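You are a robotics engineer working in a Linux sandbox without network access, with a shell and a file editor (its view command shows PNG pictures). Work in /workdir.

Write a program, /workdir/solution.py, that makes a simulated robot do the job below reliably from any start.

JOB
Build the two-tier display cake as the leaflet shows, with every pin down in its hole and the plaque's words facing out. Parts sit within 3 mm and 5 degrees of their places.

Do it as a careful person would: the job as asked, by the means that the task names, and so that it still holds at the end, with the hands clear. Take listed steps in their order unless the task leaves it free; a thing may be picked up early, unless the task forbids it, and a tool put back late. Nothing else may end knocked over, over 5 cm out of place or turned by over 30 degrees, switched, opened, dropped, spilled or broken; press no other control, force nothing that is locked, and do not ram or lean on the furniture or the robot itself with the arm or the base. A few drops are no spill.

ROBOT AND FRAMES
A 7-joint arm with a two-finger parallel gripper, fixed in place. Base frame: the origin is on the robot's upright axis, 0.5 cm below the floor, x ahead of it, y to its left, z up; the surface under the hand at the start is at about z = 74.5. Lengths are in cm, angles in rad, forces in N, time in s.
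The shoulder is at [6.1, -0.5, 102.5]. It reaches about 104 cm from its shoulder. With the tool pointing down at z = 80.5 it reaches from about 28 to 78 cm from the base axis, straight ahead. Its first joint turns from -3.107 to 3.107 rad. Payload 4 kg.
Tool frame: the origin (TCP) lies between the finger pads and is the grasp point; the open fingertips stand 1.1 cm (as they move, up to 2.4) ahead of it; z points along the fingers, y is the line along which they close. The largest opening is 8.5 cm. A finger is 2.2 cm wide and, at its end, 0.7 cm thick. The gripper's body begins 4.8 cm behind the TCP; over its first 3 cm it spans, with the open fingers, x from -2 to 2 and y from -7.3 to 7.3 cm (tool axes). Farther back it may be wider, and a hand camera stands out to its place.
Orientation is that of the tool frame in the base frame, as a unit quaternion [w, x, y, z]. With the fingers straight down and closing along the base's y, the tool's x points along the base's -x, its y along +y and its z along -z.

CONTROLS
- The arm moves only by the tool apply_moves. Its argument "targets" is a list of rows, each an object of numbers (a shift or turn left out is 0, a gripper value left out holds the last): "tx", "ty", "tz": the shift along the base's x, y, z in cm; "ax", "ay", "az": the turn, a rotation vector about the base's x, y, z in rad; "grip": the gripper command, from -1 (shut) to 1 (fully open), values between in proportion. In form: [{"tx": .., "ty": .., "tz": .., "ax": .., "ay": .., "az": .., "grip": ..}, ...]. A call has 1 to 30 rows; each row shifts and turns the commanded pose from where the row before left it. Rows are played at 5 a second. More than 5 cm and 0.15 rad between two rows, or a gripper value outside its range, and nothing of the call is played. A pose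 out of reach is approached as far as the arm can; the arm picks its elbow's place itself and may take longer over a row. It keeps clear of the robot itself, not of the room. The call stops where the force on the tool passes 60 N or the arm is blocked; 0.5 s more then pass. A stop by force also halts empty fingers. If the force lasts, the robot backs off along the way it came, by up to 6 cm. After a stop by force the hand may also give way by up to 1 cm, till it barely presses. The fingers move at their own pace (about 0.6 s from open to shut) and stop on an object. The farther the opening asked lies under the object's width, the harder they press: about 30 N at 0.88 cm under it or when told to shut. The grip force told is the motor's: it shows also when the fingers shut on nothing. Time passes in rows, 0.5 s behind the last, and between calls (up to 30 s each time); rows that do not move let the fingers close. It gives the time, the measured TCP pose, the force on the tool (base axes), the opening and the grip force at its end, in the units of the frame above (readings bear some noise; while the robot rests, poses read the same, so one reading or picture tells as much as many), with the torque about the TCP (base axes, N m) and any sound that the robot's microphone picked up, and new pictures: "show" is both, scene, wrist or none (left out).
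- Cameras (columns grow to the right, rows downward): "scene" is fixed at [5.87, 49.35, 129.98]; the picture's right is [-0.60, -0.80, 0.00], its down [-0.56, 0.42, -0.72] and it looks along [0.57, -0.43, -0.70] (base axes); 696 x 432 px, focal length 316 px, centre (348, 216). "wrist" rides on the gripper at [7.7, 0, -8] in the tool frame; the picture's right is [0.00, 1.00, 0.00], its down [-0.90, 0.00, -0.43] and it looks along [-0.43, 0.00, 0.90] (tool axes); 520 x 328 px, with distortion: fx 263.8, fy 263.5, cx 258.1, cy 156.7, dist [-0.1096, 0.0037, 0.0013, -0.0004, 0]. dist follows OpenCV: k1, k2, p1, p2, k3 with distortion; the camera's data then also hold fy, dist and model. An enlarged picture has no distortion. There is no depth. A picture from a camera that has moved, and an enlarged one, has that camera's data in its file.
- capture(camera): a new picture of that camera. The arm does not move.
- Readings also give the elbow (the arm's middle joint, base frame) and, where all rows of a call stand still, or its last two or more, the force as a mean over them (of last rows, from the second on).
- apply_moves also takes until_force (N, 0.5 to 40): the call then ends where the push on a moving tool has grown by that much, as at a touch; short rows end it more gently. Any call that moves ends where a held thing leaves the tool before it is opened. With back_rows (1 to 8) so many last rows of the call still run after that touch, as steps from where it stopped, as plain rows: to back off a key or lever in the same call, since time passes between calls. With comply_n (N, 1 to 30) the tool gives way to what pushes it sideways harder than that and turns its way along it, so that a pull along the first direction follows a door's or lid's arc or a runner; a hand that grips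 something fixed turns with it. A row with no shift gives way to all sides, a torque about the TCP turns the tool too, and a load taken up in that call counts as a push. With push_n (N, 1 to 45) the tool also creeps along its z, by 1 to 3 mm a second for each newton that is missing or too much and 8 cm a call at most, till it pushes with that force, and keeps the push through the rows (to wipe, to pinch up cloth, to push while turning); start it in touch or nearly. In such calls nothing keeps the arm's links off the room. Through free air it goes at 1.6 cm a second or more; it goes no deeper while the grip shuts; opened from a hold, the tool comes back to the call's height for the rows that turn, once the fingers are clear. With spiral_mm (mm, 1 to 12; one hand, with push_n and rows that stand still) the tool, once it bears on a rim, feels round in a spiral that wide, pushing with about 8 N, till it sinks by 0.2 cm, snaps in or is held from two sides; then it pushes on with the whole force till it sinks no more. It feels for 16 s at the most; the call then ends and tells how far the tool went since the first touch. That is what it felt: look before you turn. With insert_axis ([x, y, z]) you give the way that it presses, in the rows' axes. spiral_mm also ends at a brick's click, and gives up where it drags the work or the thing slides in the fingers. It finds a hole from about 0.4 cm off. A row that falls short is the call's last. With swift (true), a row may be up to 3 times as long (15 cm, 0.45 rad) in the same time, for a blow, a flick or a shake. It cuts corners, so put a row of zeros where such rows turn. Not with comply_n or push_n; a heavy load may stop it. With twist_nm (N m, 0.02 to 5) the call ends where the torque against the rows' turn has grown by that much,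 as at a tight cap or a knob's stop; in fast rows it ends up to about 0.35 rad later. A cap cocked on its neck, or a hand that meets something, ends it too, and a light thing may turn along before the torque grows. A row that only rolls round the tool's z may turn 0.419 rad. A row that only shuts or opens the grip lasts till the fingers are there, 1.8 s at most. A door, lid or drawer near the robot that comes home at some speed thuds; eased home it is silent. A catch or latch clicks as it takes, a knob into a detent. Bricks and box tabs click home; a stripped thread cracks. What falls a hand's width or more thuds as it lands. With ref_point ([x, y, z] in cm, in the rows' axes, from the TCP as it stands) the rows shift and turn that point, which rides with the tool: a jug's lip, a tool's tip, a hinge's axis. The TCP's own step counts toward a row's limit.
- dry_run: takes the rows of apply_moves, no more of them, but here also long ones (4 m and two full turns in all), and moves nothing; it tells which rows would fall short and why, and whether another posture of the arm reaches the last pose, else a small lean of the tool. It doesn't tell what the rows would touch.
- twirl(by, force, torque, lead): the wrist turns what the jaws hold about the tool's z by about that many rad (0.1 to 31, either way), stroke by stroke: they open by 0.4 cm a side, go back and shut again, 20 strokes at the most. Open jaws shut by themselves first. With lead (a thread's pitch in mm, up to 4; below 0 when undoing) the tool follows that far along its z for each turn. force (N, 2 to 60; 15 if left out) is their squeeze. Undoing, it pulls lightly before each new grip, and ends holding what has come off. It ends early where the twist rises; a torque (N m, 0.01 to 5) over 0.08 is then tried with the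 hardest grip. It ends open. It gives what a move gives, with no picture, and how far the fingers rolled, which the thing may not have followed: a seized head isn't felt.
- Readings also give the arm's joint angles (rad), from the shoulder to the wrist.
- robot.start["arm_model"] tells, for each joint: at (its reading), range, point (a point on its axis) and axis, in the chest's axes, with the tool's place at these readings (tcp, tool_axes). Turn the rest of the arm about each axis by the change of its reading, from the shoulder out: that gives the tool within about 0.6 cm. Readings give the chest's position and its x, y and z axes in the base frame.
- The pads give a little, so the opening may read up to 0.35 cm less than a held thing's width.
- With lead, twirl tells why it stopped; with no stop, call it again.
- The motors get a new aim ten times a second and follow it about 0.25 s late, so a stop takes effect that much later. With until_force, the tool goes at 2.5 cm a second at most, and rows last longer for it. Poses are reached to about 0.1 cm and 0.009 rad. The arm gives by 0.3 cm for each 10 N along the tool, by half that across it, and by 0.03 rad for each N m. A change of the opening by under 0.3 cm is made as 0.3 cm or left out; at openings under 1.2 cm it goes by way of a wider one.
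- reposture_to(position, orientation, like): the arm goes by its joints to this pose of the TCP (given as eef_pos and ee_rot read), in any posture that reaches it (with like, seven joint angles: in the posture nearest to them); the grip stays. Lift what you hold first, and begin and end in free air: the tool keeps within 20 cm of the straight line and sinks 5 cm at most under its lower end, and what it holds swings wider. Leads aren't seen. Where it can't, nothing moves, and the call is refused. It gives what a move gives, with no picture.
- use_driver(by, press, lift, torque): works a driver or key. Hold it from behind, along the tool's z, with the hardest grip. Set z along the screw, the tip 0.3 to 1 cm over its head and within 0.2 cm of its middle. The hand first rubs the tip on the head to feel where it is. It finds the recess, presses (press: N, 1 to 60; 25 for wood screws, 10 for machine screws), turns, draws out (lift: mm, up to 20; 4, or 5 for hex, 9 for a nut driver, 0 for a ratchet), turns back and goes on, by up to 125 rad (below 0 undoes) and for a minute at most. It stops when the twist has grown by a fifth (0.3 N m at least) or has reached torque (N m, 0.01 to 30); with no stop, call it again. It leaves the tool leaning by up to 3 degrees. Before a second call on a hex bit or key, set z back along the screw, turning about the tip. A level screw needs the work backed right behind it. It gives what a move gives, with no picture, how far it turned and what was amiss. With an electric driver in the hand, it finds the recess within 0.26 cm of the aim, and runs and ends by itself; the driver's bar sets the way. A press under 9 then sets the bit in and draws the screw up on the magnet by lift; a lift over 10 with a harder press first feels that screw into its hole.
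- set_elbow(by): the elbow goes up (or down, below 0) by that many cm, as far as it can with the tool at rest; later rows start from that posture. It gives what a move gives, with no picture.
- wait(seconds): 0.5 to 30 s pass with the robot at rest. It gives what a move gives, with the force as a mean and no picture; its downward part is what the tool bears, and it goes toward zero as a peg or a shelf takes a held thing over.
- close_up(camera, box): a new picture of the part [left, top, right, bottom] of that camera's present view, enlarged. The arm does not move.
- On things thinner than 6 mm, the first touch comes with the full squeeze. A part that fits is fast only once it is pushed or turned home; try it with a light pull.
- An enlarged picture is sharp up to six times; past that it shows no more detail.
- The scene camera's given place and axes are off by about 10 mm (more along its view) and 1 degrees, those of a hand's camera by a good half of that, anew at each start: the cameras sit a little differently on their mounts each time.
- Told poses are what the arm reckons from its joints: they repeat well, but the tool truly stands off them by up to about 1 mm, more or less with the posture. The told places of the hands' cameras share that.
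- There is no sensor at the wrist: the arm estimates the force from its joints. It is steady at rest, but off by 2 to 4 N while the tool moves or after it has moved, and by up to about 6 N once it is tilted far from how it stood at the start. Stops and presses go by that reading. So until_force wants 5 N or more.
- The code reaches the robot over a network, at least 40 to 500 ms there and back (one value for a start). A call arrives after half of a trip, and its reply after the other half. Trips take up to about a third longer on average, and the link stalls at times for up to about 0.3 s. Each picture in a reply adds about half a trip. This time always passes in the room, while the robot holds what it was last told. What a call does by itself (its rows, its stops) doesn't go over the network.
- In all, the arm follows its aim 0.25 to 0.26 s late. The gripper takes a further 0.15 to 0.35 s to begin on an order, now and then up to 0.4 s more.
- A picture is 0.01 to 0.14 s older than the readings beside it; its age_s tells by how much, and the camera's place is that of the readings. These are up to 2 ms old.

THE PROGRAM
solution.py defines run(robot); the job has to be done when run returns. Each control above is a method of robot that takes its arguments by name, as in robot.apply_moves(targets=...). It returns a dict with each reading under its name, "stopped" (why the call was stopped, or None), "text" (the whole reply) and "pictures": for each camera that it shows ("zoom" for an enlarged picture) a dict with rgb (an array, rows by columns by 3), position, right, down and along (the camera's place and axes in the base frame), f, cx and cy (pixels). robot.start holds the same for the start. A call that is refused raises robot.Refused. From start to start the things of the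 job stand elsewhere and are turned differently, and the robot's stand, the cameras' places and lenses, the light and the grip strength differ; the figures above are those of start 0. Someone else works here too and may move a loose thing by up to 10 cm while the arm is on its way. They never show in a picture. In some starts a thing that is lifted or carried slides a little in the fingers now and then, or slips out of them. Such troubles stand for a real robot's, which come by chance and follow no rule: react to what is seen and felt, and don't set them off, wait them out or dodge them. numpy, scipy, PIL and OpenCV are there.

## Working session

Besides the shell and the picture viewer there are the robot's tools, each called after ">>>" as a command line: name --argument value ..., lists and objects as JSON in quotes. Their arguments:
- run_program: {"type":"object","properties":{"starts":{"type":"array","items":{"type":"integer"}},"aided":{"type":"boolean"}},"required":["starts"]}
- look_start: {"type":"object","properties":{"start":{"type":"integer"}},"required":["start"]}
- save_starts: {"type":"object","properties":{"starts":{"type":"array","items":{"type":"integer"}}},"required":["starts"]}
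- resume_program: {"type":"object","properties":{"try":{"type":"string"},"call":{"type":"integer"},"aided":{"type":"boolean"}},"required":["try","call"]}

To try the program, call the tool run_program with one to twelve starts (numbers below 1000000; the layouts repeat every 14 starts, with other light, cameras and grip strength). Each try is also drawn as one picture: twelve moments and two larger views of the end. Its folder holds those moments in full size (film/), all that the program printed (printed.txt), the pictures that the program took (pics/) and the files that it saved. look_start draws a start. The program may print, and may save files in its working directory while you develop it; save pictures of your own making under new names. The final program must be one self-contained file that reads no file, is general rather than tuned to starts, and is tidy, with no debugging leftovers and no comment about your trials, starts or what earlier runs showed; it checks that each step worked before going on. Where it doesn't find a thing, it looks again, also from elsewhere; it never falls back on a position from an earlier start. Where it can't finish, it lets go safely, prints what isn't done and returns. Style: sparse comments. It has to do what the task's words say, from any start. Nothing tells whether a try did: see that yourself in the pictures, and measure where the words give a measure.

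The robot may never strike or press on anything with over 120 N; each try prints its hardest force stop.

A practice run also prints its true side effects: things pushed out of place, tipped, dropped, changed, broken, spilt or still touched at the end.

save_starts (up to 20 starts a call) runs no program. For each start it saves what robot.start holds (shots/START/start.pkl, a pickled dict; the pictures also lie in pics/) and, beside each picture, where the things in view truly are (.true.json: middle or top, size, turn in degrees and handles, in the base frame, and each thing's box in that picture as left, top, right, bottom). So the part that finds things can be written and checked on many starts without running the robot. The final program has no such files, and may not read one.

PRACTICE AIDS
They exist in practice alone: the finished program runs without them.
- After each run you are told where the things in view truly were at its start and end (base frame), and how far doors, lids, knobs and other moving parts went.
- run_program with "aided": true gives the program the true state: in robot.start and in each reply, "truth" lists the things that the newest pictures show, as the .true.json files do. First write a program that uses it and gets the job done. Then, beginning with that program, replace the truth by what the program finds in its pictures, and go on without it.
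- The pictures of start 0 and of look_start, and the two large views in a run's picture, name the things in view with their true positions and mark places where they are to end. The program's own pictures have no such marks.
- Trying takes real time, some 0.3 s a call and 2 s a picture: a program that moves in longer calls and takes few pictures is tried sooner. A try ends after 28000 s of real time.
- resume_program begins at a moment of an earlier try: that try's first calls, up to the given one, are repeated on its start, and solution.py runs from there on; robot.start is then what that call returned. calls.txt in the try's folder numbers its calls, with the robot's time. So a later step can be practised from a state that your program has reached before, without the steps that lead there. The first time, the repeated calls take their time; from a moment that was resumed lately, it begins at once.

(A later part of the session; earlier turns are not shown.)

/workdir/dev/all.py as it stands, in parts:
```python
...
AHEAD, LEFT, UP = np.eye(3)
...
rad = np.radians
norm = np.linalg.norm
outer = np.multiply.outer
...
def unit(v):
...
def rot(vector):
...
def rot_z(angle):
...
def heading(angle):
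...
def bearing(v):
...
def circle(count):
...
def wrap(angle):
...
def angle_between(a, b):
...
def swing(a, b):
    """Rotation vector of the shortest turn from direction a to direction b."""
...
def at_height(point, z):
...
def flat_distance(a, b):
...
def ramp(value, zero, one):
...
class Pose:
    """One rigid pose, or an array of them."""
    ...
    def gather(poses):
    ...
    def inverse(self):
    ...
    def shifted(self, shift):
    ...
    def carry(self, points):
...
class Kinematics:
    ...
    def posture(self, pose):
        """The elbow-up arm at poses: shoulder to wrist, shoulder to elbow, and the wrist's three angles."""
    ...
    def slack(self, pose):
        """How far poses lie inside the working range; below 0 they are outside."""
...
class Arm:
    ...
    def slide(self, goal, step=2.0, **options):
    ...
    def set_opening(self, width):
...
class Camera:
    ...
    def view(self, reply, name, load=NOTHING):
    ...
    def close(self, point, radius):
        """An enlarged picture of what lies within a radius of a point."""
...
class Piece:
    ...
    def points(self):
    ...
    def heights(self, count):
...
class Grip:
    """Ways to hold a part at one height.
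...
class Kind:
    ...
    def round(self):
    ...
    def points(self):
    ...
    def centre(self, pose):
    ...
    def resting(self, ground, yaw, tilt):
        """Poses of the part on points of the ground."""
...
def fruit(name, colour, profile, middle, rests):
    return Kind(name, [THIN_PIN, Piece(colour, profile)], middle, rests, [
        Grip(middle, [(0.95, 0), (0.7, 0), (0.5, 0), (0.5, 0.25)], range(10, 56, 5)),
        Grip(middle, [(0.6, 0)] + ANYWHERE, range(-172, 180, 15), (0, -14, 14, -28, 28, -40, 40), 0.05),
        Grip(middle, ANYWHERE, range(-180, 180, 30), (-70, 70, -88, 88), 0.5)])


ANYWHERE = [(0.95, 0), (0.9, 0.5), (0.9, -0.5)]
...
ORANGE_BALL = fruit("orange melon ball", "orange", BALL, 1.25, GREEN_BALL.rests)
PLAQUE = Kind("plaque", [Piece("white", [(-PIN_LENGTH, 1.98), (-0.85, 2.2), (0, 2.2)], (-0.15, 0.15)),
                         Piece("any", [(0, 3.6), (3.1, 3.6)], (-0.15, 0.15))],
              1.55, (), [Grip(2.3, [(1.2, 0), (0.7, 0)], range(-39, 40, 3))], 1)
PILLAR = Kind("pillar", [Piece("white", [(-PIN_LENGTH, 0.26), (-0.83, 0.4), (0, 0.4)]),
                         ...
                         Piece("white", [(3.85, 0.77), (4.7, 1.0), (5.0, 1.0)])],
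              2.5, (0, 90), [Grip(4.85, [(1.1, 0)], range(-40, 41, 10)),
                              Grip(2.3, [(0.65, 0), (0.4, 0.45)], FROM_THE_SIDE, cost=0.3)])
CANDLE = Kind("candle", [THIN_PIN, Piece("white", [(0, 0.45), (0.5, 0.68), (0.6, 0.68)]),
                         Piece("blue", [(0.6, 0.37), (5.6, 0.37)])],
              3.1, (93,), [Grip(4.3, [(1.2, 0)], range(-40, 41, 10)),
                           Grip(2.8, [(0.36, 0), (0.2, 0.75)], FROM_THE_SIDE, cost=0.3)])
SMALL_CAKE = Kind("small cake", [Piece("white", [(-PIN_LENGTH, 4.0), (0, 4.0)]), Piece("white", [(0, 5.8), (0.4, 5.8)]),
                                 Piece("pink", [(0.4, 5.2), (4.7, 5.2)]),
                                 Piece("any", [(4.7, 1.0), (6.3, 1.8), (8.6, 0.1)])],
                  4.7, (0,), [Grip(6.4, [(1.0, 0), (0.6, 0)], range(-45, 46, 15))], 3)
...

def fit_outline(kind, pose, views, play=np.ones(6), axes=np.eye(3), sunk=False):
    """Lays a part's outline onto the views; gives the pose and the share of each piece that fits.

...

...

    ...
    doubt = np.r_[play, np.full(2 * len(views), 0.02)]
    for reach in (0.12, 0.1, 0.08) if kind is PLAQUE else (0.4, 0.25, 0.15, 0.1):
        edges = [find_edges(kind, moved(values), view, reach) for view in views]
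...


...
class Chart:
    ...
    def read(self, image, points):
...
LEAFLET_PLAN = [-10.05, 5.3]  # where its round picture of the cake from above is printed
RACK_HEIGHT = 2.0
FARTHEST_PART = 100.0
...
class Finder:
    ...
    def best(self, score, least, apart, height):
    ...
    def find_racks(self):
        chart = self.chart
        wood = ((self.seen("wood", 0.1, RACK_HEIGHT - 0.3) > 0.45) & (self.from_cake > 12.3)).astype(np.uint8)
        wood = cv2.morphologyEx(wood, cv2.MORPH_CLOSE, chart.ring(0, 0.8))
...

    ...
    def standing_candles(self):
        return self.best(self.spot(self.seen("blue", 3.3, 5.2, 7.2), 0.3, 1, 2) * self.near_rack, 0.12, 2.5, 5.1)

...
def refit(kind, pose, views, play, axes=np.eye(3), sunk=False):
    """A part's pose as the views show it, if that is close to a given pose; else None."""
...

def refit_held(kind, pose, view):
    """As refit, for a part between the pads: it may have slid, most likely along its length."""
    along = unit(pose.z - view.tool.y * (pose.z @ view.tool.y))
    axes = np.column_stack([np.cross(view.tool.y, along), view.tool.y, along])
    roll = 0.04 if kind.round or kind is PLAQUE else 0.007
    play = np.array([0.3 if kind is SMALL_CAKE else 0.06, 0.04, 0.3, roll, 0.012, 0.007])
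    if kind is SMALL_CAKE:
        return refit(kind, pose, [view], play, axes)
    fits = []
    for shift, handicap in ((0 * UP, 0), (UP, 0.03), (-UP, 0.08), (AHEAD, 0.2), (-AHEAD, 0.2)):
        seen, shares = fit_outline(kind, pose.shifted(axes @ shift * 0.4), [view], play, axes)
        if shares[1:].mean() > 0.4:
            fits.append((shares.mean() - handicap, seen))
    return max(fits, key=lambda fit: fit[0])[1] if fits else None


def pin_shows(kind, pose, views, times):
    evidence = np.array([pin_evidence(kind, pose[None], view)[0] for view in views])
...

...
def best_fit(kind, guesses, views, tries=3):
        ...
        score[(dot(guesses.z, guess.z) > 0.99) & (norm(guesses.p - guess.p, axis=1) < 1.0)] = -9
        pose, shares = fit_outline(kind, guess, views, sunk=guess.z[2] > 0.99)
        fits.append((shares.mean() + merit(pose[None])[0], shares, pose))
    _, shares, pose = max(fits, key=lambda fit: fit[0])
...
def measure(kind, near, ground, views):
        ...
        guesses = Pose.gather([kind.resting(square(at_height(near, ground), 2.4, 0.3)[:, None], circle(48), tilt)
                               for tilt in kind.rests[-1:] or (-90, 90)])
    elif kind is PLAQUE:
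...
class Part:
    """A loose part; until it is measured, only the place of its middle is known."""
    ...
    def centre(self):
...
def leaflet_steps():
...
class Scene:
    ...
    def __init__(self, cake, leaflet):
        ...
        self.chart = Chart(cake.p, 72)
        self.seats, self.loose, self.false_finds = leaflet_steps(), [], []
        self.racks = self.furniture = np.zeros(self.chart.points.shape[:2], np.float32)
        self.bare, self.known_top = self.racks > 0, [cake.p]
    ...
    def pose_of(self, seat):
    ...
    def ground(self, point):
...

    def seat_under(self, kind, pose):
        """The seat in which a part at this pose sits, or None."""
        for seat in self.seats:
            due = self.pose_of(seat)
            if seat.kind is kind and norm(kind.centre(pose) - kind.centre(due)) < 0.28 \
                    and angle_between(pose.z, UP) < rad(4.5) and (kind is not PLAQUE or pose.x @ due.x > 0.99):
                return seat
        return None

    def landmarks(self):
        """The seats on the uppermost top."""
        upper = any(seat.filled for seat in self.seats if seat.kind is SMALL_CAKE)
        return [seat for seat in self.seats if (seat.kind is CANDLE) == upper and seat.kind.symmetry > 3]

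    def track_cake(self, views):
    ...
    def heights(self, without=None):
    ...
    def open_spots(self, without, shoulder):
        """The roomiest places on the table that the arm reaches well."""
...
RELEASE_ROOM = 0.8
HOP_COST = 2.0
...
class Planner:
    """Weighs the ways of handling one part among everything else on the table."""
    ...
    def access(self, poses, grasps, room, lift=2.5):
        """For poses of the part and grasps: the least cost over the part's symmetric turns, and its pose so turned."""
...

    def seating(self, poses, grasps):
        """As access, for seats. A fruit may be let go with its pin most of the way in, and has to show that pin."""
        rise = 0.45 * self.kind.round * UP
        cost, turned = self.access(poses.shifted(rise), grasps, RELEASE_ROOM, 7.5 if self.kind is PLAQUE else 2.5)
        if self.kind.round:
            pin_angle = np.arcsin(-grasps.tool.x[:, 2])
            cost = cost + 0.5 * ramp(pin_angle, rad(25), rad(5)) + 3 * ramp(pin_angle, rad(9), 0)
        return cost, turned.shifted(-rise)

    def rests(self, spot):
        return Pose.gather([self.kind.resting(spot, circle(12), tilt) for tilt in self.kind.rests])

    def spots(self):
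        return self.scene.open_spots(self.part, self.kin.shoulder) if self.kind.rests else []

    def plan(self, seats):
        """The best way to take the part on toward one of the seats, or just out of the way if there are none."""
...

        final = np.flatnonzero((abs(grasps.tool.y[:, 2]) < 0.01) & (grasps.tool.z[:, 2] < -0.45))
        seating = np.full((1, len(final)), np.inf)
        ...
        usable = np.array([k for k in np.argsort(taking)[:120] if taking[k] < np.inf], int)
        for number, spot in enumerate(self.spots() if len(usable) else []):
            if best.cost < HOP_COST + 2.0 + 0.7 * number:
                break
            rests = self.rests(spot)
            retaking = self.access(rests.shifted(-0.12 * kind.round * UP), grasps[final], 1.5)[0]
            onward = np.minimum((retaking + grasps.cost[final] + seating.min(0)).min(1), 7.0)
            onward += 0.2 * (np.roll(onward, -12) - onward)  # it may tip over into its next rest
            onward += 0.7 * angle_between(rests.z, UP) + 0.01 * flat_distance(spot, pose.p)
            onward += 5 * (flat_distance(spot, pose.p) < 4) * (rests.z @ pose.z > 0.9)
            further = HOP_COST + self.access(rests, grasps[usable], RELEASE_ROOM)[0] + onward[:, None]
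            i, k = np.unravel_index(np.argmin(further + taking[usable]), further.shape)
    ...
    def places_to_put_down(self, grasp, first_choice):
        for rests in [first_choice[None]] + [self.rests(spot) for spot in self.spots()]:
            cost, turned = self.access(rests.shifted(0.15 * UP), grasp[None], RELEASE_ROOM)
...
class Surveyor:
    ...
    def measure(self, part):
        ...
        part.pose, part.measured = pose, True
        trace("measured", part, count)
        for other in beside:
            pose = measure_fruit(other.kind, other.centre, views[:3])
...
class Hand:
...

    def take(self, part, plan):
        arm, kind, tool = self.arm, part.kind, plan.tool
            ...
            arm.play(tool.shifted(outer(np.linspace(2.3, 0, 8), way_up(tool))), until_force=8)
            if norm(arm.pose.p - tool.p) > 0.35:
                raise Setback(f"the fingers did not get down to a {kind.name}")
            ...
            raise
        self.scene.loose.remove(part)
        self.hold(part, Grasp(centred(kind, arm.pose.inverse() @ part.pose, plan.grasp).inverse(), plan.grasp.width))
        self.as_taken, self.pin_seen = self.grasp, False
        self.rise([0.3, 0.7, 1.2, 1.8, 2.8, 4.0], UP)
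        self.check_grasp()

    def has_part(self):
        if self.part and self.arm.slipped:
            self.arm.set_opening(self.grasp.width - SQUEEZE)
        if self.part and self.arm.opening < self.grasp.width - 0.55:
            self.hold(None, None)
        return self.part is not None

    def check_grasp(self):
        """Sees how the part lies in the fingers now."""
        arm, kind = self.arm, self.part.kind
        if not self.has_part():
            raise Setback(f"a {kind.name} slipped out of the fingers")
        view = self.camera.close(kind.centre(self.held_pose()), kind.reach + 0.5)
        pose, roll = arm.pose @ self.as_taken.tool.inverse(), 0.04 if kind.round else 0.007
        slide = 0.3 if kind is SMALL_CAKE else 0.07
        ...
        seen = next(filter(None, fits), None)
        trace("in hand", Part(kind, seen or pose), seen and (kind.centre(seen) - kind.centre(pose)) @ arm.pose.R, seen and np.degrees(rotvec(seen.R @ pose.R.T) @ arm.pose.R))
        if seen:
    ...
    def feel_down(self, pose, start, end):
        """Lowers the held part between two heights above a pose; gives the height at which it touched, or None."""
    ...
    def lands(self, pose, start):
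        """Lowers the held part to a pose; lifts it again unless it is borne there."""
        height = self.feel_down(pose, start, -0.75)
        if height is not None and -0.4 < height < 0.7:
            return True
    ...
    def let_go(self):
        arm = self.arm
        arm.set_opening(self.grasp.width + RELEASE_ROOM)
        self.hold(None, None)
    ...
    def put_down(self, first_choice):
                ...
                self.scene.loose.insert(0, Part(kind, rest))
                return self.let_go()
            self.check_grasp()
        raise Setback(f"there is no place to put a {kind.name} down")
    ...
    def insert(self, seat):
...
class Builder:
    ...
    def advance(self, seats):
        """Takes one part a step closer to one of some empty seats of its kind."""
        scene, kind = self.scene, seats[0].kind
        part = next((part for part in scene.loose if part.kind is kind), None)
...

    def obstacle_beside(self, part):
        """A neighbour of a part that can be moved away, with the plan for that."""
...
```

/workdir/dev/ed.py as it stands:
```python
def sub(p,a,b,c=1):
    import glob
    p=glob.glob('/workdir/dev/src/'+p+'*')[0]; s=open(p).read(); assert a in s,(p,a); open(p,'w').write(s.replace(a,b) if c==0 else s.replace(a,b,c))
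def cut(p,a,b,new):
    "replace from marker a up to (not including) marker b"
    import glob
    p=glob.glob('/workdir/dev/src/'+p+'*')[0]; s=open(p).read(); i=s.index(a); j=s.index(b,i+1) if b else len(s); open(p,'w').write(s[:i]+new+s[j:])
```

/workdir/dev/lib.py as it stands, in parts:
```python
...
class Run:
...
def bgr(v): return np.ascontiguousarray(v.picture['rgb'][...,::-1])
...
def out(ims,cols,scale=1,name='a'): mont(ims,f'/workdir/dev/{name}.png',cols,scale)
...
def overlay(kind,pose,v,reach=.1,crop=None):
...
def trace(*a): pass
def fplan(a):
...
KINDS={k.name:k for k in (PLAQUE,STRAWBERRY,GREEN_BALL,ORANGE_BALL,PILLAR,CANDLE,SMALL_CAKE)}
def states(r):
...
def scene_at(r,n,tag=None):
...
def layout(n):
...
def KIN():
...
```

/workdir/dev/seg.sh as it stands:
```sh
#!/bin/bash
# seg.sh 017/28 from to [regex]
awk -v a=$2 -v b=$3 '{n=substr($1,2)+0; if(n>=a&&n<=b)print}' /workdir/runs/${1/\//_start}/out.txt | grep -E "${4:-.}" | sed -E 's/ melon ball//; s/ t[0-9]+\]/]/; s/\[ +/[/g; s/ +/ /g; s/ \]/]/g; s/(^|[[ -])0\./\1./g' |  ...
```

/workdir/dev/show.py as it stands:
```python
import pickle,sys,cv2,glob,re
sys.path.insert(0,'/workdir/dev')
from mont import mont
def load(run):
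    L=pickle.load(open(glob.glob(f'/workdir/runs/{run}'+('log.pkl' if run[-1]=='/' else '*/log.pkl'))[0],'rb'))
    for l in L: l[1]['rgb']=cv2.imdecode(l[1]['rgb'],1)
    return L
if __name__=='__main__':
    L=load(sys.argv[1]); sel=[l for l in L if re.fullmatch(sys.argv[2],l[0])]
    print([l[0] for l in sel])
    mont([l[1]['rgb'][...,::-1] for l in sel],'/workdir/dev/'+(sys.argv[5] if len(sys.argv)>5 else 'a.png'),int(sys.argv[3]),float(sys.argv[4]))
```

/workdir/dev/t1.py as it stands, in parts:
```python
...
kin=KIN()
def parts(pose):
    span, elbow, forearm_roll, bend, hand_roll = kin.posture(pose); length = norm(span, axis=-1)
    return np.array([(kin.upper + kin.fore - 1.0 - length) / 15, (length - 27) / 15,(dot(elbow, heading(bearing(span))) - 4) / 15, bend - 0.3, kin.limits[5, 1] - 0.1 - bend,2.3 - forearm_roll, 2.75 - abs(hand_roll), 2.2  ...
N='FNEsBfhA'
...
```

View /workdir/dev/a.png

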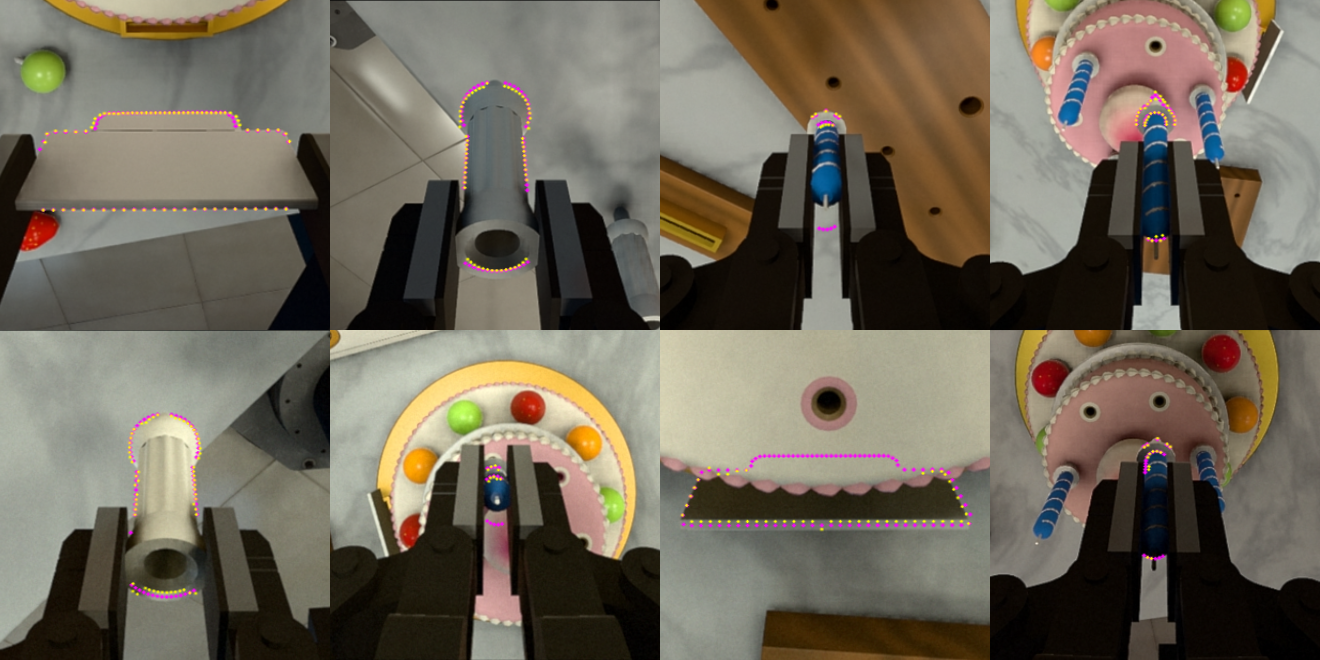

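```bash
cd /workdir/dev && python3 - <<'E'
from ed import *
cut('74_','def refit_held','def pin_shows','''def refit_held(kind, pose, view):
    """As refit, for a part between the pads: it may have slid, most likely along its length."""
    along = unit(pose.z - view.tool.y * (pose.z @ view.tool.y))
    axes = np.column_stack([np.cross(view.tool.y, along), view.tool.y, along])
    if kind is SMALL_CAKE:
        return refit(kind, pose, [view], [0.3, 0.04, 0.3, 0.007, 0.012, 0.007], axes)
    play = [0.05, 0.04, 0.3, 0.04, 0.012, 0.01] if kind.round else [0.012, 0.04, 0.3, 0.02, 0.003, 0.005]
    fits = []
    for across, along, handicap in ((0, 0, 0), (0, 0.3, 0.02), (0, 0.55, 0.04), (0, -0.4, 0.12), (0.4, 0, 0.2), (-0.4, 0, 0.2)):
        seen, shares = fit_outline(kind, pose.shifted(axes @ [across, 0, along]), [view], play, axes, reach=0.2)
        if shares[1:].mean() > 0.4:
            fits.append((shares.mean() - handicap, seen))
    return max(fits, key=lambda fit: fit[0])[1] if fits else None


''')
sub('40_','def fit_outline(kind, pose, views, play=np.ones(6), axes=np.eye(3), sunk=False):','def fit_outline(kind, pose, views, play=np.ones(6), axes=np.eye(3), sunk=False, reach=0.4):')
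sub('40_','for reach in (0.12, 0.1, 0.08) if kind is PLAQUE else (0.4, 0.25, 0.15, 0.1):','for reach in (0.12, 0.1, 0.08) if kind is PLAQUE else np.geomspace(reach, 0.1, 4):')
E
cd .. && time python3 dev/t_held.py '01[78]' '.' 2>/dev/null
```

```text
017_start28 154 strawb 55 [ 0.01  0.02  0.44 -0.   -0.   -0.   -0.08  0.03  0.09]
017_start28 253 green  50 [ 0.02  0.02  0.29  0.    0.    0.   -0.15 -0.01 -0.08]
017_start28 444 orange 35 [ 0.01  0.03  0.32 -0.    0.    0.   -0.08  0.03 -0.04]
017_start28 706 candle -10 [-0.    0.1  -0.02  0.01  0.03 -0.27   nan   nan   nan]
017_start30 427 pillar 10 [ 0.02 -0.02  0.39 -0.01 -0.01 -0.25  0.02 -0.04 -0.29]
017_start30 479 small cake 0 None True True
017_start30 485 small  0 [-0.11  0.03  0.34  0.   -0.   -0.01  0.   -0.09 -0.04]
017_start30 491 small cake 0 None True True
017_start30 497 small  0 [-0.11  0.04  0.35  0.   -0.   -0.01 -0.02 -0.09 -0.02]
018_start30 62 plaque -6 [-0.    0.01 -0.38  0.    0.   -0.     nan   nan   nan]
018_start30 490 small cake 0 None True True
018_start30 662 candle -10 None False True
018_start30 670 candle -10 [-0.   -0.01  0.02  0.    0.07 -0.16   nan   nan   nan]
018_start32 202 strawb 55 [-0.02  0.06  0.43 -0.    0.   -0.   -0.03 -0.06  0.07]
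018_start32 387 green  40 [ 0.05  0.05  0.27 -0.   -0.    0.   -0.07  0.04 -0.08]
018_start32 574 pillar 10 [-0.    0.    0.13  0.01  0.01 -0.16 -0.15 -0.   -0.05]
018_start35 600 candle -30 None True False
018_start35 602 candle -30 None True True
018_start35 613 candle -30 None False True
018_start35 631 candle -30 None True True
plaque 17 [-0.   -0.   -0.02  0.    0.   -0.     nan   nan   nan] [0.   0.01 0.1  0.   0.01 0.    nan  nan  nan]
strawberry 29 [ 0.    0.04  0.02 -0.    0.   -0.   -0.04 -0.01  0.03] [0.02 0.03 0.12 0.   0.   0.   0.06 0.05 0.04]
green melon ball 37 [ 0.02  0.03  0.   -0.    0.   -0.   -0.11 -0.03 -0.03] [0.02 0.02 0.08 0.   0.   0.   0.14 0.04 0.07]
orange melon ball 22 [ 0.03  0.02 -0.02  0.   -0.   -0.   -0.09 -0.03 -0.05] [0.01 0.01 0.08 0.   0.   0.   0.05 0.05 0.04]
pillar 44 [ 0.    0.   -0.01  0.    0.   -0.01 -0.06 -0.02  0.04] [0.   0.04 0.09 0.   0.   0.04 0.06 0.05 0.07]
small cake 10 [-0.02  0.03  0.08  0.01 -0.   -0.04 -0.01 -0.05  0.01] [0.06 0.02 0.14 0.01 0.   0.03 0.04 0.05 0.04]
candle 38 [-0.    0.03  0.01  0.    0.   -0.03  0.01 -0.03  0.04] [0.   0.02 0.06 0.   0.01 0.05 0.05 0.05 0.08]
real	0m36.500s
user	0m36.459s
sys	0m0.286s
```

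```bash
cd /workdir && dev/seg.sh 018/30 50 70; dev/seg.sh 017/30 50 70;  for d in runs/01[78]*; do grep -B1 -E 'seated \w+ plaque' $d/out.txt | sed -E 's/\[[0-9]+ p[0-9]+ t[0-9]+\]//; s/\[ +/[/g; s/ +/ /g; s/plaque \[[^]]*\] tilt 0.0//; s/0\././g' | paste - - ; done
```

```text
[52 p24] measured plaque [61.87 14.2 77.7] tilt .1 3
[52 p24] plan cost .41 lean 6 gamma -6 skew 0 gc .00 room 1.3 seat [10.8 . -5.6] 1.0
[56 p25] last look [-.02 .01 .01]
[58 p25] gripped 7.2 7.2 [.02 -.04 -.]
[60 p26] in hand plaque [61.82 14.21 81.69] tilt .0 [.02 . .01] [.04 -.09 -.03]
[62 p27] in hand plaque [32.54 43.24 89.66] tilt .4 [-.05 .01 .41] [.02 .2 -.06]
[63 p28] track 7 7 [-. -.01 .01] [. . . .01]
[65 p28] felt [-.01 -.04 .09] True F[. .4 2.9]
[68 p29] seated True plaque [32.55 43.24 77.51] tilt .0 [-.01 -.08 .06]
[52 p24] measured plaque [61.87 14.19 77.6] tilt .1 3
[52 p24] plan cost .41 lean 5 gamma -5 skew 0 gc .00 room 1.3 seat [10.8 . -5.6] 1.0
[56 p25] last look [-.02 .05 .]
[58 p25] gripped 7.2 7.2 [.03 -.02 .03]
[60 p26] in hand plaque [61.84 14.18 81.63] tilt .2 [.03 -.02 .] [.02 .01 .1]
[62 p27] in hand plaque [32.59 43.29 90.02] tilt .3 [.02 -. .01] [-.01 -.26 .01]
[63 p28] track 7 7 [-.01 -.06 .03] [.01 .01 .01 .01]
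[65 p28] felt [-.03 -.02 .1] True F[-.5 .8 2.4]
[68 p29] seated True plaque [32.58 43.22 77.49] tilt .0 [.01 -.07 .]
 felt [-. -.01 .14] True F[-.1 .5 2.3]	 seated True  [-.03 -.03 .14]
 felt [-.03 -.02 .1 ] True F[-.5 .8 2.4]	 seated True  [.01 -.07 . ]
 felt [-.03 .04 .28] True F[-.5 1.4 .6]	 seated True  [-.03 -.03 .08]
 felt [.06 -.02 .11] True F[.6 .2 -1. ]	 seated True  [-.02 . .05]
 felt [-.01 -.04 .09] True F[. .4 2.9]	 seated True  [-.01 -.08 .06]
 felt [-.03 . .16] True F[.3 -.8 1.3]	 seated True  [-.04 .01 .05]
 felt [-.02 .05 .2 ] True F[-.2 .4 .4]	 seated True  [-.04 -.01 .11]
 felt [.07 .01 .2 ] True F[1.5 -.8 3.3]	 seated False  [.01 . -.29]
```

```bash
cd /workdir && cat > dev/t2.py <<'E'
from lib import *
r=Run('018_start35'); S=states(r); s=[x for x in S if x['n']==74][0]; p=Pose(*s['part'][0][1]); sc,_=scene_at(r,74); due=sc.pose_of(sc.seats[0]); print(p.p,due.p)
V=[r.view(i) for i in (30,31,32)]
print([[ (t['centre'],t['tilt']) for t in v.truth if 'plaque' in t['name'] or 'large' in t['name']] for v in V])
out([overlay(PLAQUE,q,v,crop=330) for q in (p,due) for v in V],3)
E
python3 dev/t2.py
```

```text
[39.04 62.61 76.3 ] [39.06 62.57 76.02]
[[([47.2, 55.4, 77.7], 0)], [([47.2, 55.4, 77.7], 0)], [([47.2, 55.4, 77.7], 0)]]
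```

View /workdir/dev/a.png

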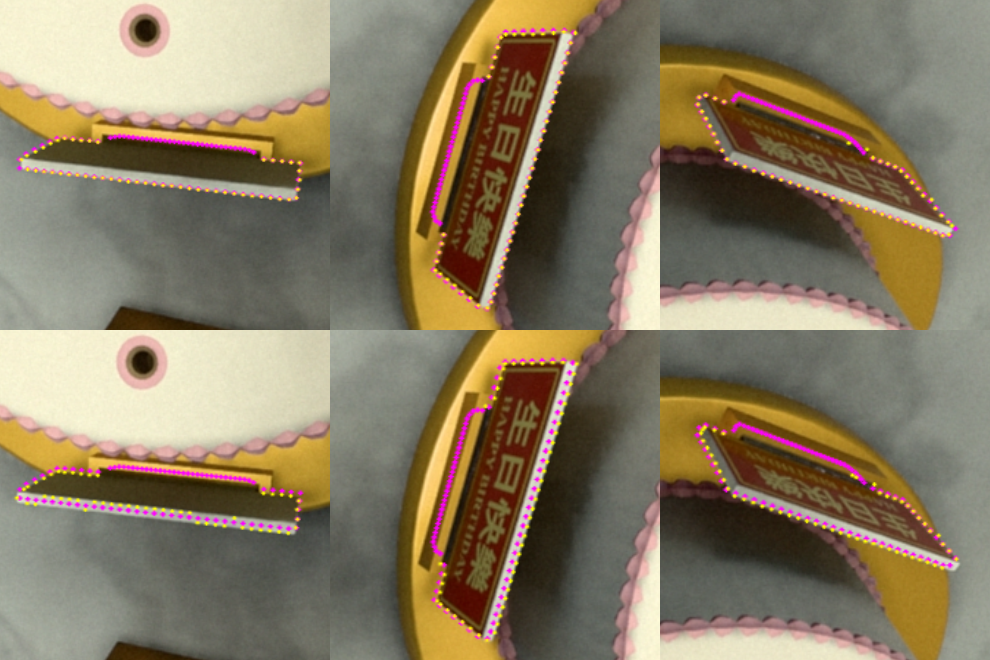

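```bash
cd /workdir/dev && python3 - <<'E'
from ed import *
sub('74_','((0, 0, 0), (0, 0.3, 0.02), (0, 0.55, 0.04), (0, -0.4, 0.12), (0.4, 0, 0.2), (-0.4, 0, 0.2))','((0, 0, 0), (0, 0.38, 0.05), (0, -0.38, 0.05), (0.4, 0, 0.2), (-0.4, 0, 0.2))')
sub('74_','''        pose, shares = fit_outline(kind, guess, views, sunk=guess.z[2] > 0.99)
''','''        upright = guess.z[2] > 0.99
        tilt = 0.012 if upright and not kind.round else 1
        pose, shares = fit_outline(kind, guess, views, [1, 1, 1, tilt, tilt, 1], sunk=upright)
''')
sub('72_','RACK_HEIGHT = 2.0','RACK_HEIGHT = 2.3')
sub('72_','self.seen("wood", 0.1, RACK_HEIGHT - 0.3)','self.seen("wood", 0.1, RACK_HEIGHT - 0.4)')
sub('72_','self.seen("blue", 3.3, 5.2, 7.2), 0.3, 1, 2) * self.near_rack, 0.12, 2.5, 5.1)','self.seen("blue", 3.5, 5.4, 7.4), 0.3, 1, 2) * self.near_rack, 0.12, 2.5, 5.4)')
cut('76_','    def seat_under','    def landmarks','''    def seat_under(self, kind, pose):
        """The seat whose hole holds the pin of a part at this pose, or None."""
        for seat in self.seats:
            off = self.pose_of(seat).inverse() @ pose
            if seat.kind is kind and norm(off.p[:2]) < 0.4 and abs(off.p[2]) < 0.85 and off.z[2] > 0.95 \\
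                    and (kind is not PLAQUE or off.x[0] > 0.99):
                return seat
        return None

    def is_home(self, seat, pose):
        off = seat.kind.centre(pose) - seat.kind.centre(self.pose_of(seat))
        return norm(off[:2]) < 0.28 and -0.45 < off[2] < 0.22 and angle_between(pose.z, UP) < rad(4.5)

''')
sub('76_','''        self.seats, self.loose, self.false_finds = leaflet_steps(), [], []
''','''        self.seats, self.loose, self.false_finds, self.plaque_stand = leaflet_steps(), [], [], None
''')
sub('85_','''        trace("measured", part, count)
''','''        if part.kind is PLAQUE and pose.z[2] > 0.9 and flat_distance(pose.p, scene.cake.p) > 13:
            scene.plaque_stand = pose
        trace("measured", part, count)
''')
sub('40_','''              1.55, (), [Grip(2.3, [(1.2, 0), (0.7, 0)], range(-39, 40, 3))], 1)''','''              1.55, (-90, 90),
              [Grip(2.3, [(1.2, 0), (0.8, 0), (1.0, 0.65)], np.arange(-39, 40, 1.5), (0, -5, 5, -10, 10)),
               Grip(1.9, [(0.05, 1.05)], [*range(-90, -24, 5), *range(25, 91, 5)], cost=1.0)], 1)''')
sub('40_','''              2.5, (0, 90), [Grip(4.85, [(1.1, 0)], range(-40, 41, 10)),
                              Grip(2.3,''','''              2.5, (0, 90), [Grip(4.85, [(1.1, 0)], range(-40, 41, 10)),
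                             Grip(2.3,''')
sub('74_','for tilt in kind.rests[-1:] or (-90, 90)])','for tilt in kind.rests if tilt])')
cut('80_','    def seating','    def plan(','''    def seating(self, poses, grasps):
        """As access, for seats. The camera should see the pin; a fruit may be let go with it most of the way in."""
        rise = 0.45 * self.kind.round * UP
        cost, turned = self.access(poses.shifted(rise), grasps, RELEASE_ROOM, 7.5 if self.kind is PLAQUE else 2.5)
        pin_angle = np.arcsin(-grasps.tool.x[:, 2]) + (0 if self.kind.round else rad(20))
        return cost + 0.5 * ramp(pin_angle, rad(25), rad(5)) + 3 * ramp(pin_angle, rad(9), 0), turned.shifted(-rise)

    def rests(self):
        """For each of the best places to put the part down, the poses in which it can rest there."""
        scene, kind = self.scene, self.kind
        if kind is PLAQUE:
            return [scene.plaque_stand @ Pose(R=rot_z(circle(2)))] if scene.plaque_stand else []
        return [Pose.gather([kind.resting(spot, circle(12), tilt) for tilt in kind.rests])
                for spot in scene.open_spots(self.part, self.kin.shoulder)]

''')
sub('80_','final = np.flatnonzero((abs(grasps.tool.y[:, 2]) < 0.01) & (grasps.tool.z[:, 2] < -0.45))','final = np.flatnonzero((abs(grasps.tool.y[:, 2]) < 0.2) & (grasps.tool.z[:, 2] < -0.45))')
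sub('80_','''        for number, spot in enumerate(self.spots() if len(usable) else []):
            if best.cost < HOP_COST + 2.0 + 0.7 * number:
                break
            rests = self.rests(spot)
''','''        for number, rests in enumerate(self.rests() if len(usable) else []):
            if best.cost < HOP_COST + 2.0 + 0.7 * number:
                break
            way = flat_distance(kind.centre(rests), kind.centre(pose))
''')
sub('80_','''            onward += 0.7 * angle_between(rests.z, UP) + 0.01 * flat_distance(spot, pose.p)
            onward += 5 * (flat_distance(spot, pose.p) < 4) * (rests.z @ pose.z > 0.9)
''','''            unchanged = (way < 4) & (rests.z @ pose.z > 0.9) & ((rests.x @ pose.x > 0) | (kind is not PLAQUE))
            onward += 0.7 * angle_between(rests.z, UP) + 0.01 * way + 5 * unchanged
''')
sub('80_','for rests in [first_choice[None]] + [self.rests(spot) for spot in self.spots()]:','for rests in [first_choice[None]] + self.rests():')
sub('90_','    def take(self, part, plan):','    def grip(self, part, plan):')
sub('90_','''        self.as_taken, self.pin_seen = self.grasp, False
        self.rise(''','''        self.as_taken, self.pin_seen = self.grasp, False

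    def lift(self):
        self.rise(''')
cut('90_','        pose, roll = arm.pose @ self.as_taken','        trace("in hand"','''        pose = arm.pose @ self.as_taken.tool.inverse()
        seen = refit_held(kind, pose, view)
''')
sub('90_','''        height = self.feel_down(pose, start, -0.75)
        if height is not None and -0.4 < height < 0.7:''','''        height = self.feel_down(pose, start, -1.0)
        if height is not None and height < 0.72:''')
sub('90_','arm.set_opening(self.grasp.width + RELEASE_ROOM)','arm.set_opening(max(arm.opening, self.grasp.width) + RELEASE_ROOM)')
cut('90_','''        self.let_go()
        view = self.camera.close(kind.centre(goal)''','''

# ----''','''        self.press_home(seat, goal)

    def press_home(self, seat, goal):
        """Pushes the held part down gently as long as it gives way, lets go, and sees whether it sits."""
        arm, kind, tool = self.arm, self.part.kind, goal @ self.grasp.tool
        for _ in range(5):
            height = arm.pose.p[2]
            arm.slide(Pose(at_height(tool.p, height - (0.5 if kind is CANDLE else 0.65)), tool.R), 0.2)
            trace("press", arm.pose.p - tool.p, "F")
            if height - arm.pose.p[2] < 0.1:
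                break
        self.let_go()
        view = self.camera.close(kind.centre(goal), kind.reach + 0.7)
        pose = refit(kind, goal, [view], [0.05, 0.05, 0.2, 0.01, 0.01, 0.01], sunk=True)
        seat.filled = pose is not None and self.scene.is_home(seat, pose)
        trace("seated", seat.filled, Part(kind, goal), pose and pose.p - goal.p)
        if not seat.filled:
            self.scene.loose.insert(0, Part(kind, goal))
''')
cut('90_','''        scene.loose.remove(part)
        if seat := scene''','    def obstacle_beside','''        scene.loose.remove(part)
        seat = scene.seat_under(kind, part.pose)
        if seat and scene.is_home(seat, part.pose):
            seat.filled = True
            return
        scene.loose.append(part)
        plan = self.plan(part, [seat] if seat else seats)
        if plan.cost == np.inf:
            seat, (part, plan) = None, self.obstacle_beside(part)
        hand.grip(part, plan)
        if seat:
            return hand.press_home(seat, Pose(scene.pose_of(seat).p, rot(swing(part.pose.z, UP)) @ part.pose.R))
        hand.lift()
        if plan.seat:
            return hand.insert(plan.seat)
        hand.put_down(plan.rest)

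''')
sub('90_','scene, kind = self.scene, seats[0].kind','scene, hand, kind = self.scene, self.hand, seats[0].kind')
E
cd .. && python3 dev/t1.py 28 29 31 32 33 34 35 36 37 38 39 40 41 | cut -c1-3,56-; dev/seg.sh 018/31 300 900 'SETB|plan|measured|beside|STOP|last' | tail -22
```

```text
28 ] cost 0.47 lean 4 gamma 4 skew 0 gc 0.00 room 1.3 seat [10.8  0.  -5.6]
29 ] cost 1.41 lean 2 gamma 2 skew 0 gc 0.00 room 1.3 seat [10.8  0.  -5.6]
31 ] cost 0.65 lean 4 gamma -4 skew 0 gc 0.00 room 1.3 seat [10.8  0.  -5.6]
32 ] cost 0.47 lean 4 gamma 4 skew 0 gc 0.00 room 1.3 seat [10.8  0.  -5.6]
33 ] cost 0.47 lean 4 gamma 4 skew 0 gc 0.00 room 1.3 seat [10.8  0.  -5.6]
34 ] NONE
35 ] cost 2.11 lean 16 gamma 15 skew 5 gc 0.09 room 1.3 seat [10.8  0.  -5.6]
36 ] cost 2.95 lean 10 gamma -3 skew 10 gc 0.17 room 1.3 seat [10.8  0.  -5.6]
37 ] cost 0.47 lean 4 gamma 4 skew 0 gc 0.00 room 1.3 seat [10.8  0.  -5.6]
38 ] cost 0.46 lean 9 gamma 9 skew 0 gc 0.00 room 1.3 seat [10.8  0.  -5.6]
39 ] cost 1.07 lean 6 gamma 6 skew 0 gc 0.14 room 1.3 seat [10.8  0.  -5.6]
40 ] cost 0.50 lean 3 gamma 3 skew 0 gc 0.00 room 1.3 seat [10.8  0.  -5.6]
41 ] cost 0.47 lean 4 gamma 4 skew 0 gc 0.00 room 1.3 seat [10.8  0.  -5.6]
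[309 p105] measured orange [38.45 35.46 76.15] tilt 61.9 <true [.03 -.02 .11] tilt 61> 3
[309 p105] plan cost .90 lean 27 gamma 35 skew 0 gc .35 room 1.3 seat [-6.67 -2.43 .] 1.0
[314 p106] last look [.03 .03 .03]
[332 p113] measured orange [66.51 30.59 76.12] tilt 111.9 <true [.01 -.06 .18] tilt 111> 3
[332 p113] plan NONE .6
[332 p113] SETBACK a orange cannot be gripped where it lies
[373 p132] measured orange [66.56 30.55 76.17] tilt 111.6 <true [-.05 -.02 .13] tilt 111> 3
[373 p132] plan NONE .6
[373 p132] SETBACK a orange cannot be gripped where it lies
[414 p151] measured orange [66.53 30.55 76.23] tilt 111.8 <true [-.02 -.02 .06] tilt 111> 3
[414 p151] plan cost 7.17 lean 19 gamma -97 skew -40 gc 1.03 room 1.3 HOP [36.66 60.17 75.68] tilt 60.0 .6
[418 p152] last look [.04 -.05 -.01]
[420 p152] SETBACK the fingers did not get down to a orange
```

```bash
cd /workdir && cat dev/t_local.py | head; dev/seg.sh 018/31 414 425; cat > dev/t2.py <<'E'
from lib import *
kin=KIN()
for n in (34,36):
    sc=layout(n); part=[p for p in sc.loose if p.kind is PLAQUE][0]; sc.plaque_stand=part.pose
    for sp in (1,.6): t=time.time(); print(n,sp,fplan(Planner(kin,sc,part,sp).plan(sc.seats[:1])),time.time()-t)
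r=Run('018_start31'); sc,s=scene_at(r,414,'plan'); p=[p for p in sc.loose if p.kind is ORANGE_BALL and p.measured][0]; print(flat_distance(p.centre,sc.cake.p),p.centre[2]-sc.table, np.degrees(wrap(bearing(p.pose.z)-bearing(p.centre-sc.cake.p))))
print([(q.kind.name,q.centre) for q in sc.loose if flat_distance(q.centre,p.centre)<15], sc.leaflet.p, sc.leaflet.x)
out([bgr(r.view(i)) for i in (149,150,152,135)],2,.8)
E
python3 dev/t2.py
```

```text
from lib import *
ims=[]
for a in sys.argv[1:]:
    n,c=a.split(':'); r=Run(n.replace('/','_start')); S=states(r); c=int(c)
    sc,s=scene_at(r,c,'plan'); m=[x for x in S if x['tag']=='measured' and x['n']<=c][-1]['part'][0]; k=KINDS[m[0]]
    part=min([p for p in sc.loose if p.kind is k],key=lambda p:norm(p.pose.p-m[1][0]))
    H=sc.heights(part); edge=(H>cv2.erode(H,np.ones((3,3)))+.3)&(flat_distance(sc.chart.points,part.centre)<7)
    for i in (s['pic']-1,s['pic']):
        v=r.view(i); im=overlay(k,part.pose,v); mark(im,v.project(at_height(sc.chart.points[edge],H[edge])),(255,255,0),1.5); ims.append(im)
out(ims,2,.9)
[414 p151] measured orange [66.53 30.55 76.23] tilt 111.8 <true [-.02 -.02 .06] tilt 111> 3
[414 p151] plan cost 7.17 lean 19 gamma -97 skew -40 gc 1.03 room 1.3 HOP [36.66 60.17 75.68] tilt 60.0 .6
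[418 p152] last look [.04 -.05 -.01]
[420 p152] SETBACK the fingers did not get down to a orange
[421 p152] END 8 real 536 cpu 61
34 1 cost 14.00 lean 0 gamma -0 skew 0 gc 0.00 room 1.3 HOP [68.07 21.94 77.18] tilt 0.0 0.30795955657958984
34 0.6 cost 14.00 lean 0 gamma -0 skew 0 gc 0.00 room 1.3 HOP [68.07 21.94 77.18] tilt 0.0 0.2395939826965332
36 1 cost 2.95 lean 10 gamma -3 skew 10 gc 0.17 room 1.3 seat [10.8  0.  -5.6] 0.12114763259887695
36 0.6 cost 2.80 lean 10 gamma -0 skew 10 gc 0.17 room 1.3 seat [10.8  0.  -5.6] 0.1280684471130371
13.293911020531644 1.2738546000682476 63.51190702318976
[('orange melon ball', array([65.33, 41.42, 76.24])), ('orange melon ball', array([66.53, 30.55, 76.23]))] [77.36 29.2  74.96] [0.98 0.21 0.  ]
```

View /workdir/dev/a.png

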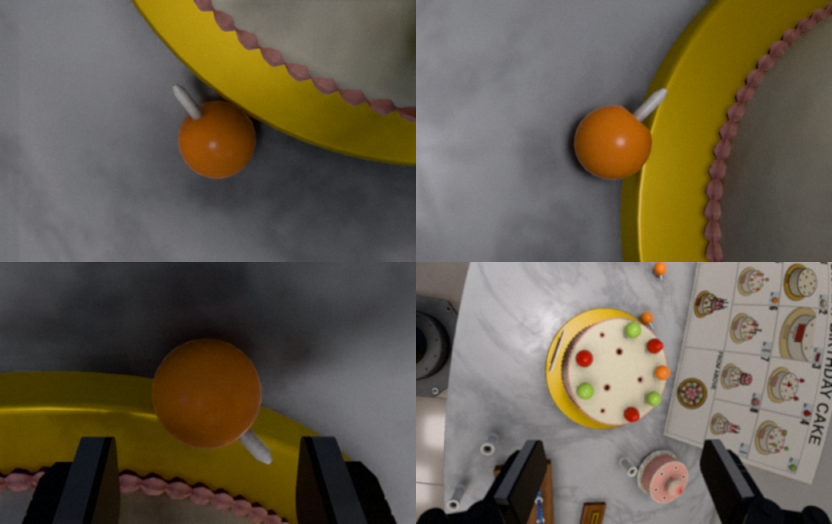

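```bash
cd /workdir && sed -n 416,422p runs/018_start31/calls.txt | cut -c1-250; cat > dev/t2.py <<'E'
from lib import *
r=Run('018_start31'); sc,s=scene_at(r,414,'plan'); kin=r.kin; p=[p for p in sc.loose if p.kind is ORANGE_BALL and p.measured][0]
pl=Planner(kin,sc,p,.6).plan([x for x in sc.seats if x.kind is p.kind and not x.filled]); print(fplan(pl),kin.slack(pl.tool),norm(kin.posture(pl.tool)[0]),kin.posture(pl.tool)[2:]); print(states(r)[-1]['arm'][1],pl.tool.p)
E
python3 dev/t2.py
```

```text
416 786.2 s apply_moves
417 790.1 s apply_moves
418 790.2 s close_up
419 792.4 s apply_moves
420 794.2 s apply_moves
421 798.0 s apply_moves
cost 7.15 lean 19 gamma -97 skew -40 gc 1.03 room 1.3 HOP [36.66 60.17 75.68] tilt 60.0 0.12080015404226856 70.71251914176071 (np.float64(0.3205727587286633), np.float64(1.4360338494585951), np.float64(1.0077661763030197))
[ 1.1   1.04 -0.08  0.34  0.07  1.76 -0.01] [66.37 31.05 77.92]
```

```bash
cd /workdir/dev && python3 - <<'E'
from ed import *
sub('20_','2.75 - abs(hand_roll)','0.6 * (2.9 - abs(hand_roll))')
sub('40_','Grip(middle, ANYWHERE, range(-180, 180, 30), (-70, 70, -88, 88), 0.5)])','Grip(middle, [(0.7, 0)] + ANYWHERE, range(-180, 180, 20), (-58, 58, -72, 72, -88, 88), 0.5)])')
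sub('90_','if norm(arm.pose.p - tool.p) > 0.35:','if norm(arm.pose.p - tool.p) > 0.5:')
E
cat > t_mc.py <<'E'
from lib import *
kin=KIN(); rng=np.random.default_rng(int(sys.argv[3])); k=[v for n,v in KINDS.items() if n.startswith(sys.argv[1])][0]; res=[]
for it in range(int(sys.argv[2])):
    n=rng.choice([28,29,31,32,33,34,35,36,37,38,39,40,41]); sc=layout(n); order=[s.kind for s in sc.seats]; upto=max(i for i,x in enumerate(order) if x is k)
    for s in sc.seats[:upto]: s.filled=True
    own=[p for p in sc.loose if p.kind is k]; sc.loose=[p for p in sc.loose if p.kind in order[upto+1:]]
    if k is PLAQUE: sc.plaque_stand=own[0].pose
    if k.round: r=rng.choice([11,13.3,13.3,14,15]); g=sc.cake.p+r*heading(rng.uniform(0,7))
    else: r=rng.uniform(2,8); g=own[rng.integers(len(own))].centre+r*heading(rng.uniform(0,7))
    if k is CANDLE: sc.loose+=own[:rng.integers(6)]
    tl=rng.choice([t for t in k.rests if t]); p=Part(k,k.resting(at_height(g,sc.ground(g)),rng.uniform(0,7),tl),True)
    pts=p.pose.carry(np.vstack([k.points,outer(np.linspace(0,k.points[:,2].max(),12),UP)]))
    if (pts[:,2]-sc.chart.read(sc.heights(),pts)).min()<-.05: continue
    sc.loose.append(p)
    for sp in (1,.6):
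        pl=Planner(kin,sc,p,sp).plan([sc.seats[upto]])
        if pl.cost<np.inf: break
    res.append((pl.cost,sp,pl.seat is not None))
    if pl.cost>10 or sp<1: print(n,round(r,1),tl,'R',flat_distance(g,kin.shoulder).round(),'leaflet',(sc.leaflet.inverse()@Pose(g)).p[:2].round(),sp,fplan(pl)[:60])
res=np.array(res); print(len(res),'none',np.isinf(res[:,0]).sum(),'tight',(res[:,1]<1).sum(),'direct',res[:,2].sum())
E
cd .. && python3 dev/t1.py 28 29 31 32 33 34 35 36 37 38 39 40 41 | cut -c1-3,56- | sed -n 6,8p; python3 dev/t_mc.py orange 150 0; python3 dev/t_mc.py straw 100 0
```

```text
34 ] NONE
35 ] cost 2.15 lean 16 gamma 15 skew 5 gc 0.09 room 1.3 seat [10.8  0.  -5.6]
36 ] cost 2.95 lean 10 gamma -3 skew 10 gc 0.17 room 1.3 seat [10.8  0.  -5.6]
28 11.0 180 R 62.0 leaflet [-10. -14.] 1 cost 11.68 lean 8 gamma -172 skew 0 gc 0.33 room 1.3 HOP [62
41 14.0 111 R 38.0 leaflet [-30. -26.] 1 cost 10.38 lean 8 gamma -140 skew 72 gc 1.97 room 1.3 HOP [ 
35 14.0 111 R 80.0 leaflet [ -4. -12.] 0.6 NONE
40 15.0 180 R 71.0 leaflet [ -9. -13.] 1 cost 11.05 lean 7 gamma 173 skew 0 gc 0.09 room 1.3 HOP [67.
35 15.0 180 R 81.0 leaflet [ -4. -13.] 0.6 NONE
38 15.0 180 R 77.0 leaflet [-3.  1.] 0.6 cost 12.57 lean 7 gamma 173 skew 0 gc 0.62 room 1.3 HOP [58.
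36 11.0 60 R 51.0 leaflet [-28. -18.] 0.6 cost 6.66 lean 20 gamma -67 skew 28 gc 0.82 room 1.3 HOP [38
38 14.0 85 R 75.0 leaflet [-2. -5.] 0.6 NONE
34 11.0 144 R 64.0 leaflet [-14. -28.] 1 cost 13.18 lean 20 gamma 143 skew -28 gc 0.82 room 1.3 HOP [
36 11.0 60 R 48.0 leaflet [-28.  -6.] 0.6 NONE
39 11.0 111 R 64.0 leaflet [-17.   3.] 1 cost 14.34 lean 11 gamma 160 skew 58 gc 1.72 room 1.3 HOP [2
35 11.0 180 R 80.0 leaflet [-5. -6.] 0.6 NONE
32 14.0 180 R 46.0 leaflet [-33. -19.] 1 cost 10.47 lean 8 gamma -172 skew 0 gc 0.33 room 1.3 HOP [ 3
38 11.0 180 R 51.0 leaflet [-25. -14.] 1 cost 11.85 lean 7 gamma 173 skew 0 gc 0.33 room 1.3 HOP [40.
35 15.0 180 R 71.0 leaflet [-17.  11.] 1 cost 12.39 lean 7 gamma 173 skew 0 gc 0.33 room 1.3 HOP [29.
28 11.0 111 R 45.0 leaflet [-30.  -8.] 0.6 NONE
31 11.0 60 R 71.0 leaflet [-5. -9.] 0.6 NONE
36 13.3 180 R 71.0 leaflet [ -6. -14.] 0.6 cost 14.13 lean 16 gamma 173 skew 14 gc 0.57 room 1.3 HOP [3
38 11.0 144 R 72.0 leaflet [-7. -0.] 0.6 NONE
35 11.0 144 R 72.0 leaflet [-12. -14.] 1 cost 10.86 lean 4 gamma -142 skew 14 gc 0.86 room 0.6 HOP [1
39 11.0 180 R 47.0 leaflet [-28. -16.] 0.6 NONE
33 14.0 85 R 70.0 leaflet [ -3. -15.] 0.6 cost 6.83 lean 4 gamma 83 skew -40 gc 1.03 room 1.3 HOP [69.
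31 11.0 60 R 71.0 leaflet [-6. -5.] 0.6 cost 2.18 lean 5 gamma 55 skew 0 gc 0.60 room 1.3 seat [ 5.4
36 13.3 180 R 70.0 leaflet [ -9. -20.] 0.6 cost 10.21 lean 8 gamma -172 skew 0 gc 0.33 room 1.3 HOP [ 8
34 14.0 180 R 75.0 leaflet [ -4. -27.] 0.6 cost 11.14 lean 8 gamma -172 skew 0 gc 0.33 room 1.3 HOP [16
39 11.0 180 R 66.0 leaflet [-11.  -7.] 1 cost 12.36 lean 8 gamma -172 skew 0 gc 0.33 room 1.3 HOP [66
87 none 9 tight 16 direct 22.0
28 11.0 110 R 62.0 leaflet [-10. -14.] 0.6 cost 8.22 lean 4 gamma 140 skew 58 gc 1.72 room 1.3 HOP [ 73
35 14.0 87 R 80.0 leaflet [ -4. -12.] 0.6 cost 6.54 lean 25 gamma -112 skew 0 gc 0.62 room 1.3 HOP [53
34 11.0 87 R 61.0 leaflet [-22.  -9.] 0.6 cost 8.64 lean 20 gamma 83 skew 40 gc 1.32 room 0.6 HOP [64.
34 13.3 87 R 53.0 leaflet [-28. -16.] 0.6 cost 7.50 lean 19 gamma -97 skew 14 gc 0.57 room 1.3 HOP [57
39 11.0 87 R 66.0 leaflet [-11.  -4.] 0.6 cost 8.10 lean 11 gamma 83 skew 40 gc 1.32 room 1.3 HOP [74.
36 11.0 87 R 48.0 leaflet [-28.  -6.] 0.6 NONE
39 11.0 110 R 64.0 leaflet [-17.   3.] 0.6 NONE
35 11.0 110 R 80.0 leaflet [-5. -6.] 0.6 NONE
28 11.0 110 R 45.0 leaflet [-30.  -8.] 0.6 NONE
53 none 4 tight 9 direct 7.0
```

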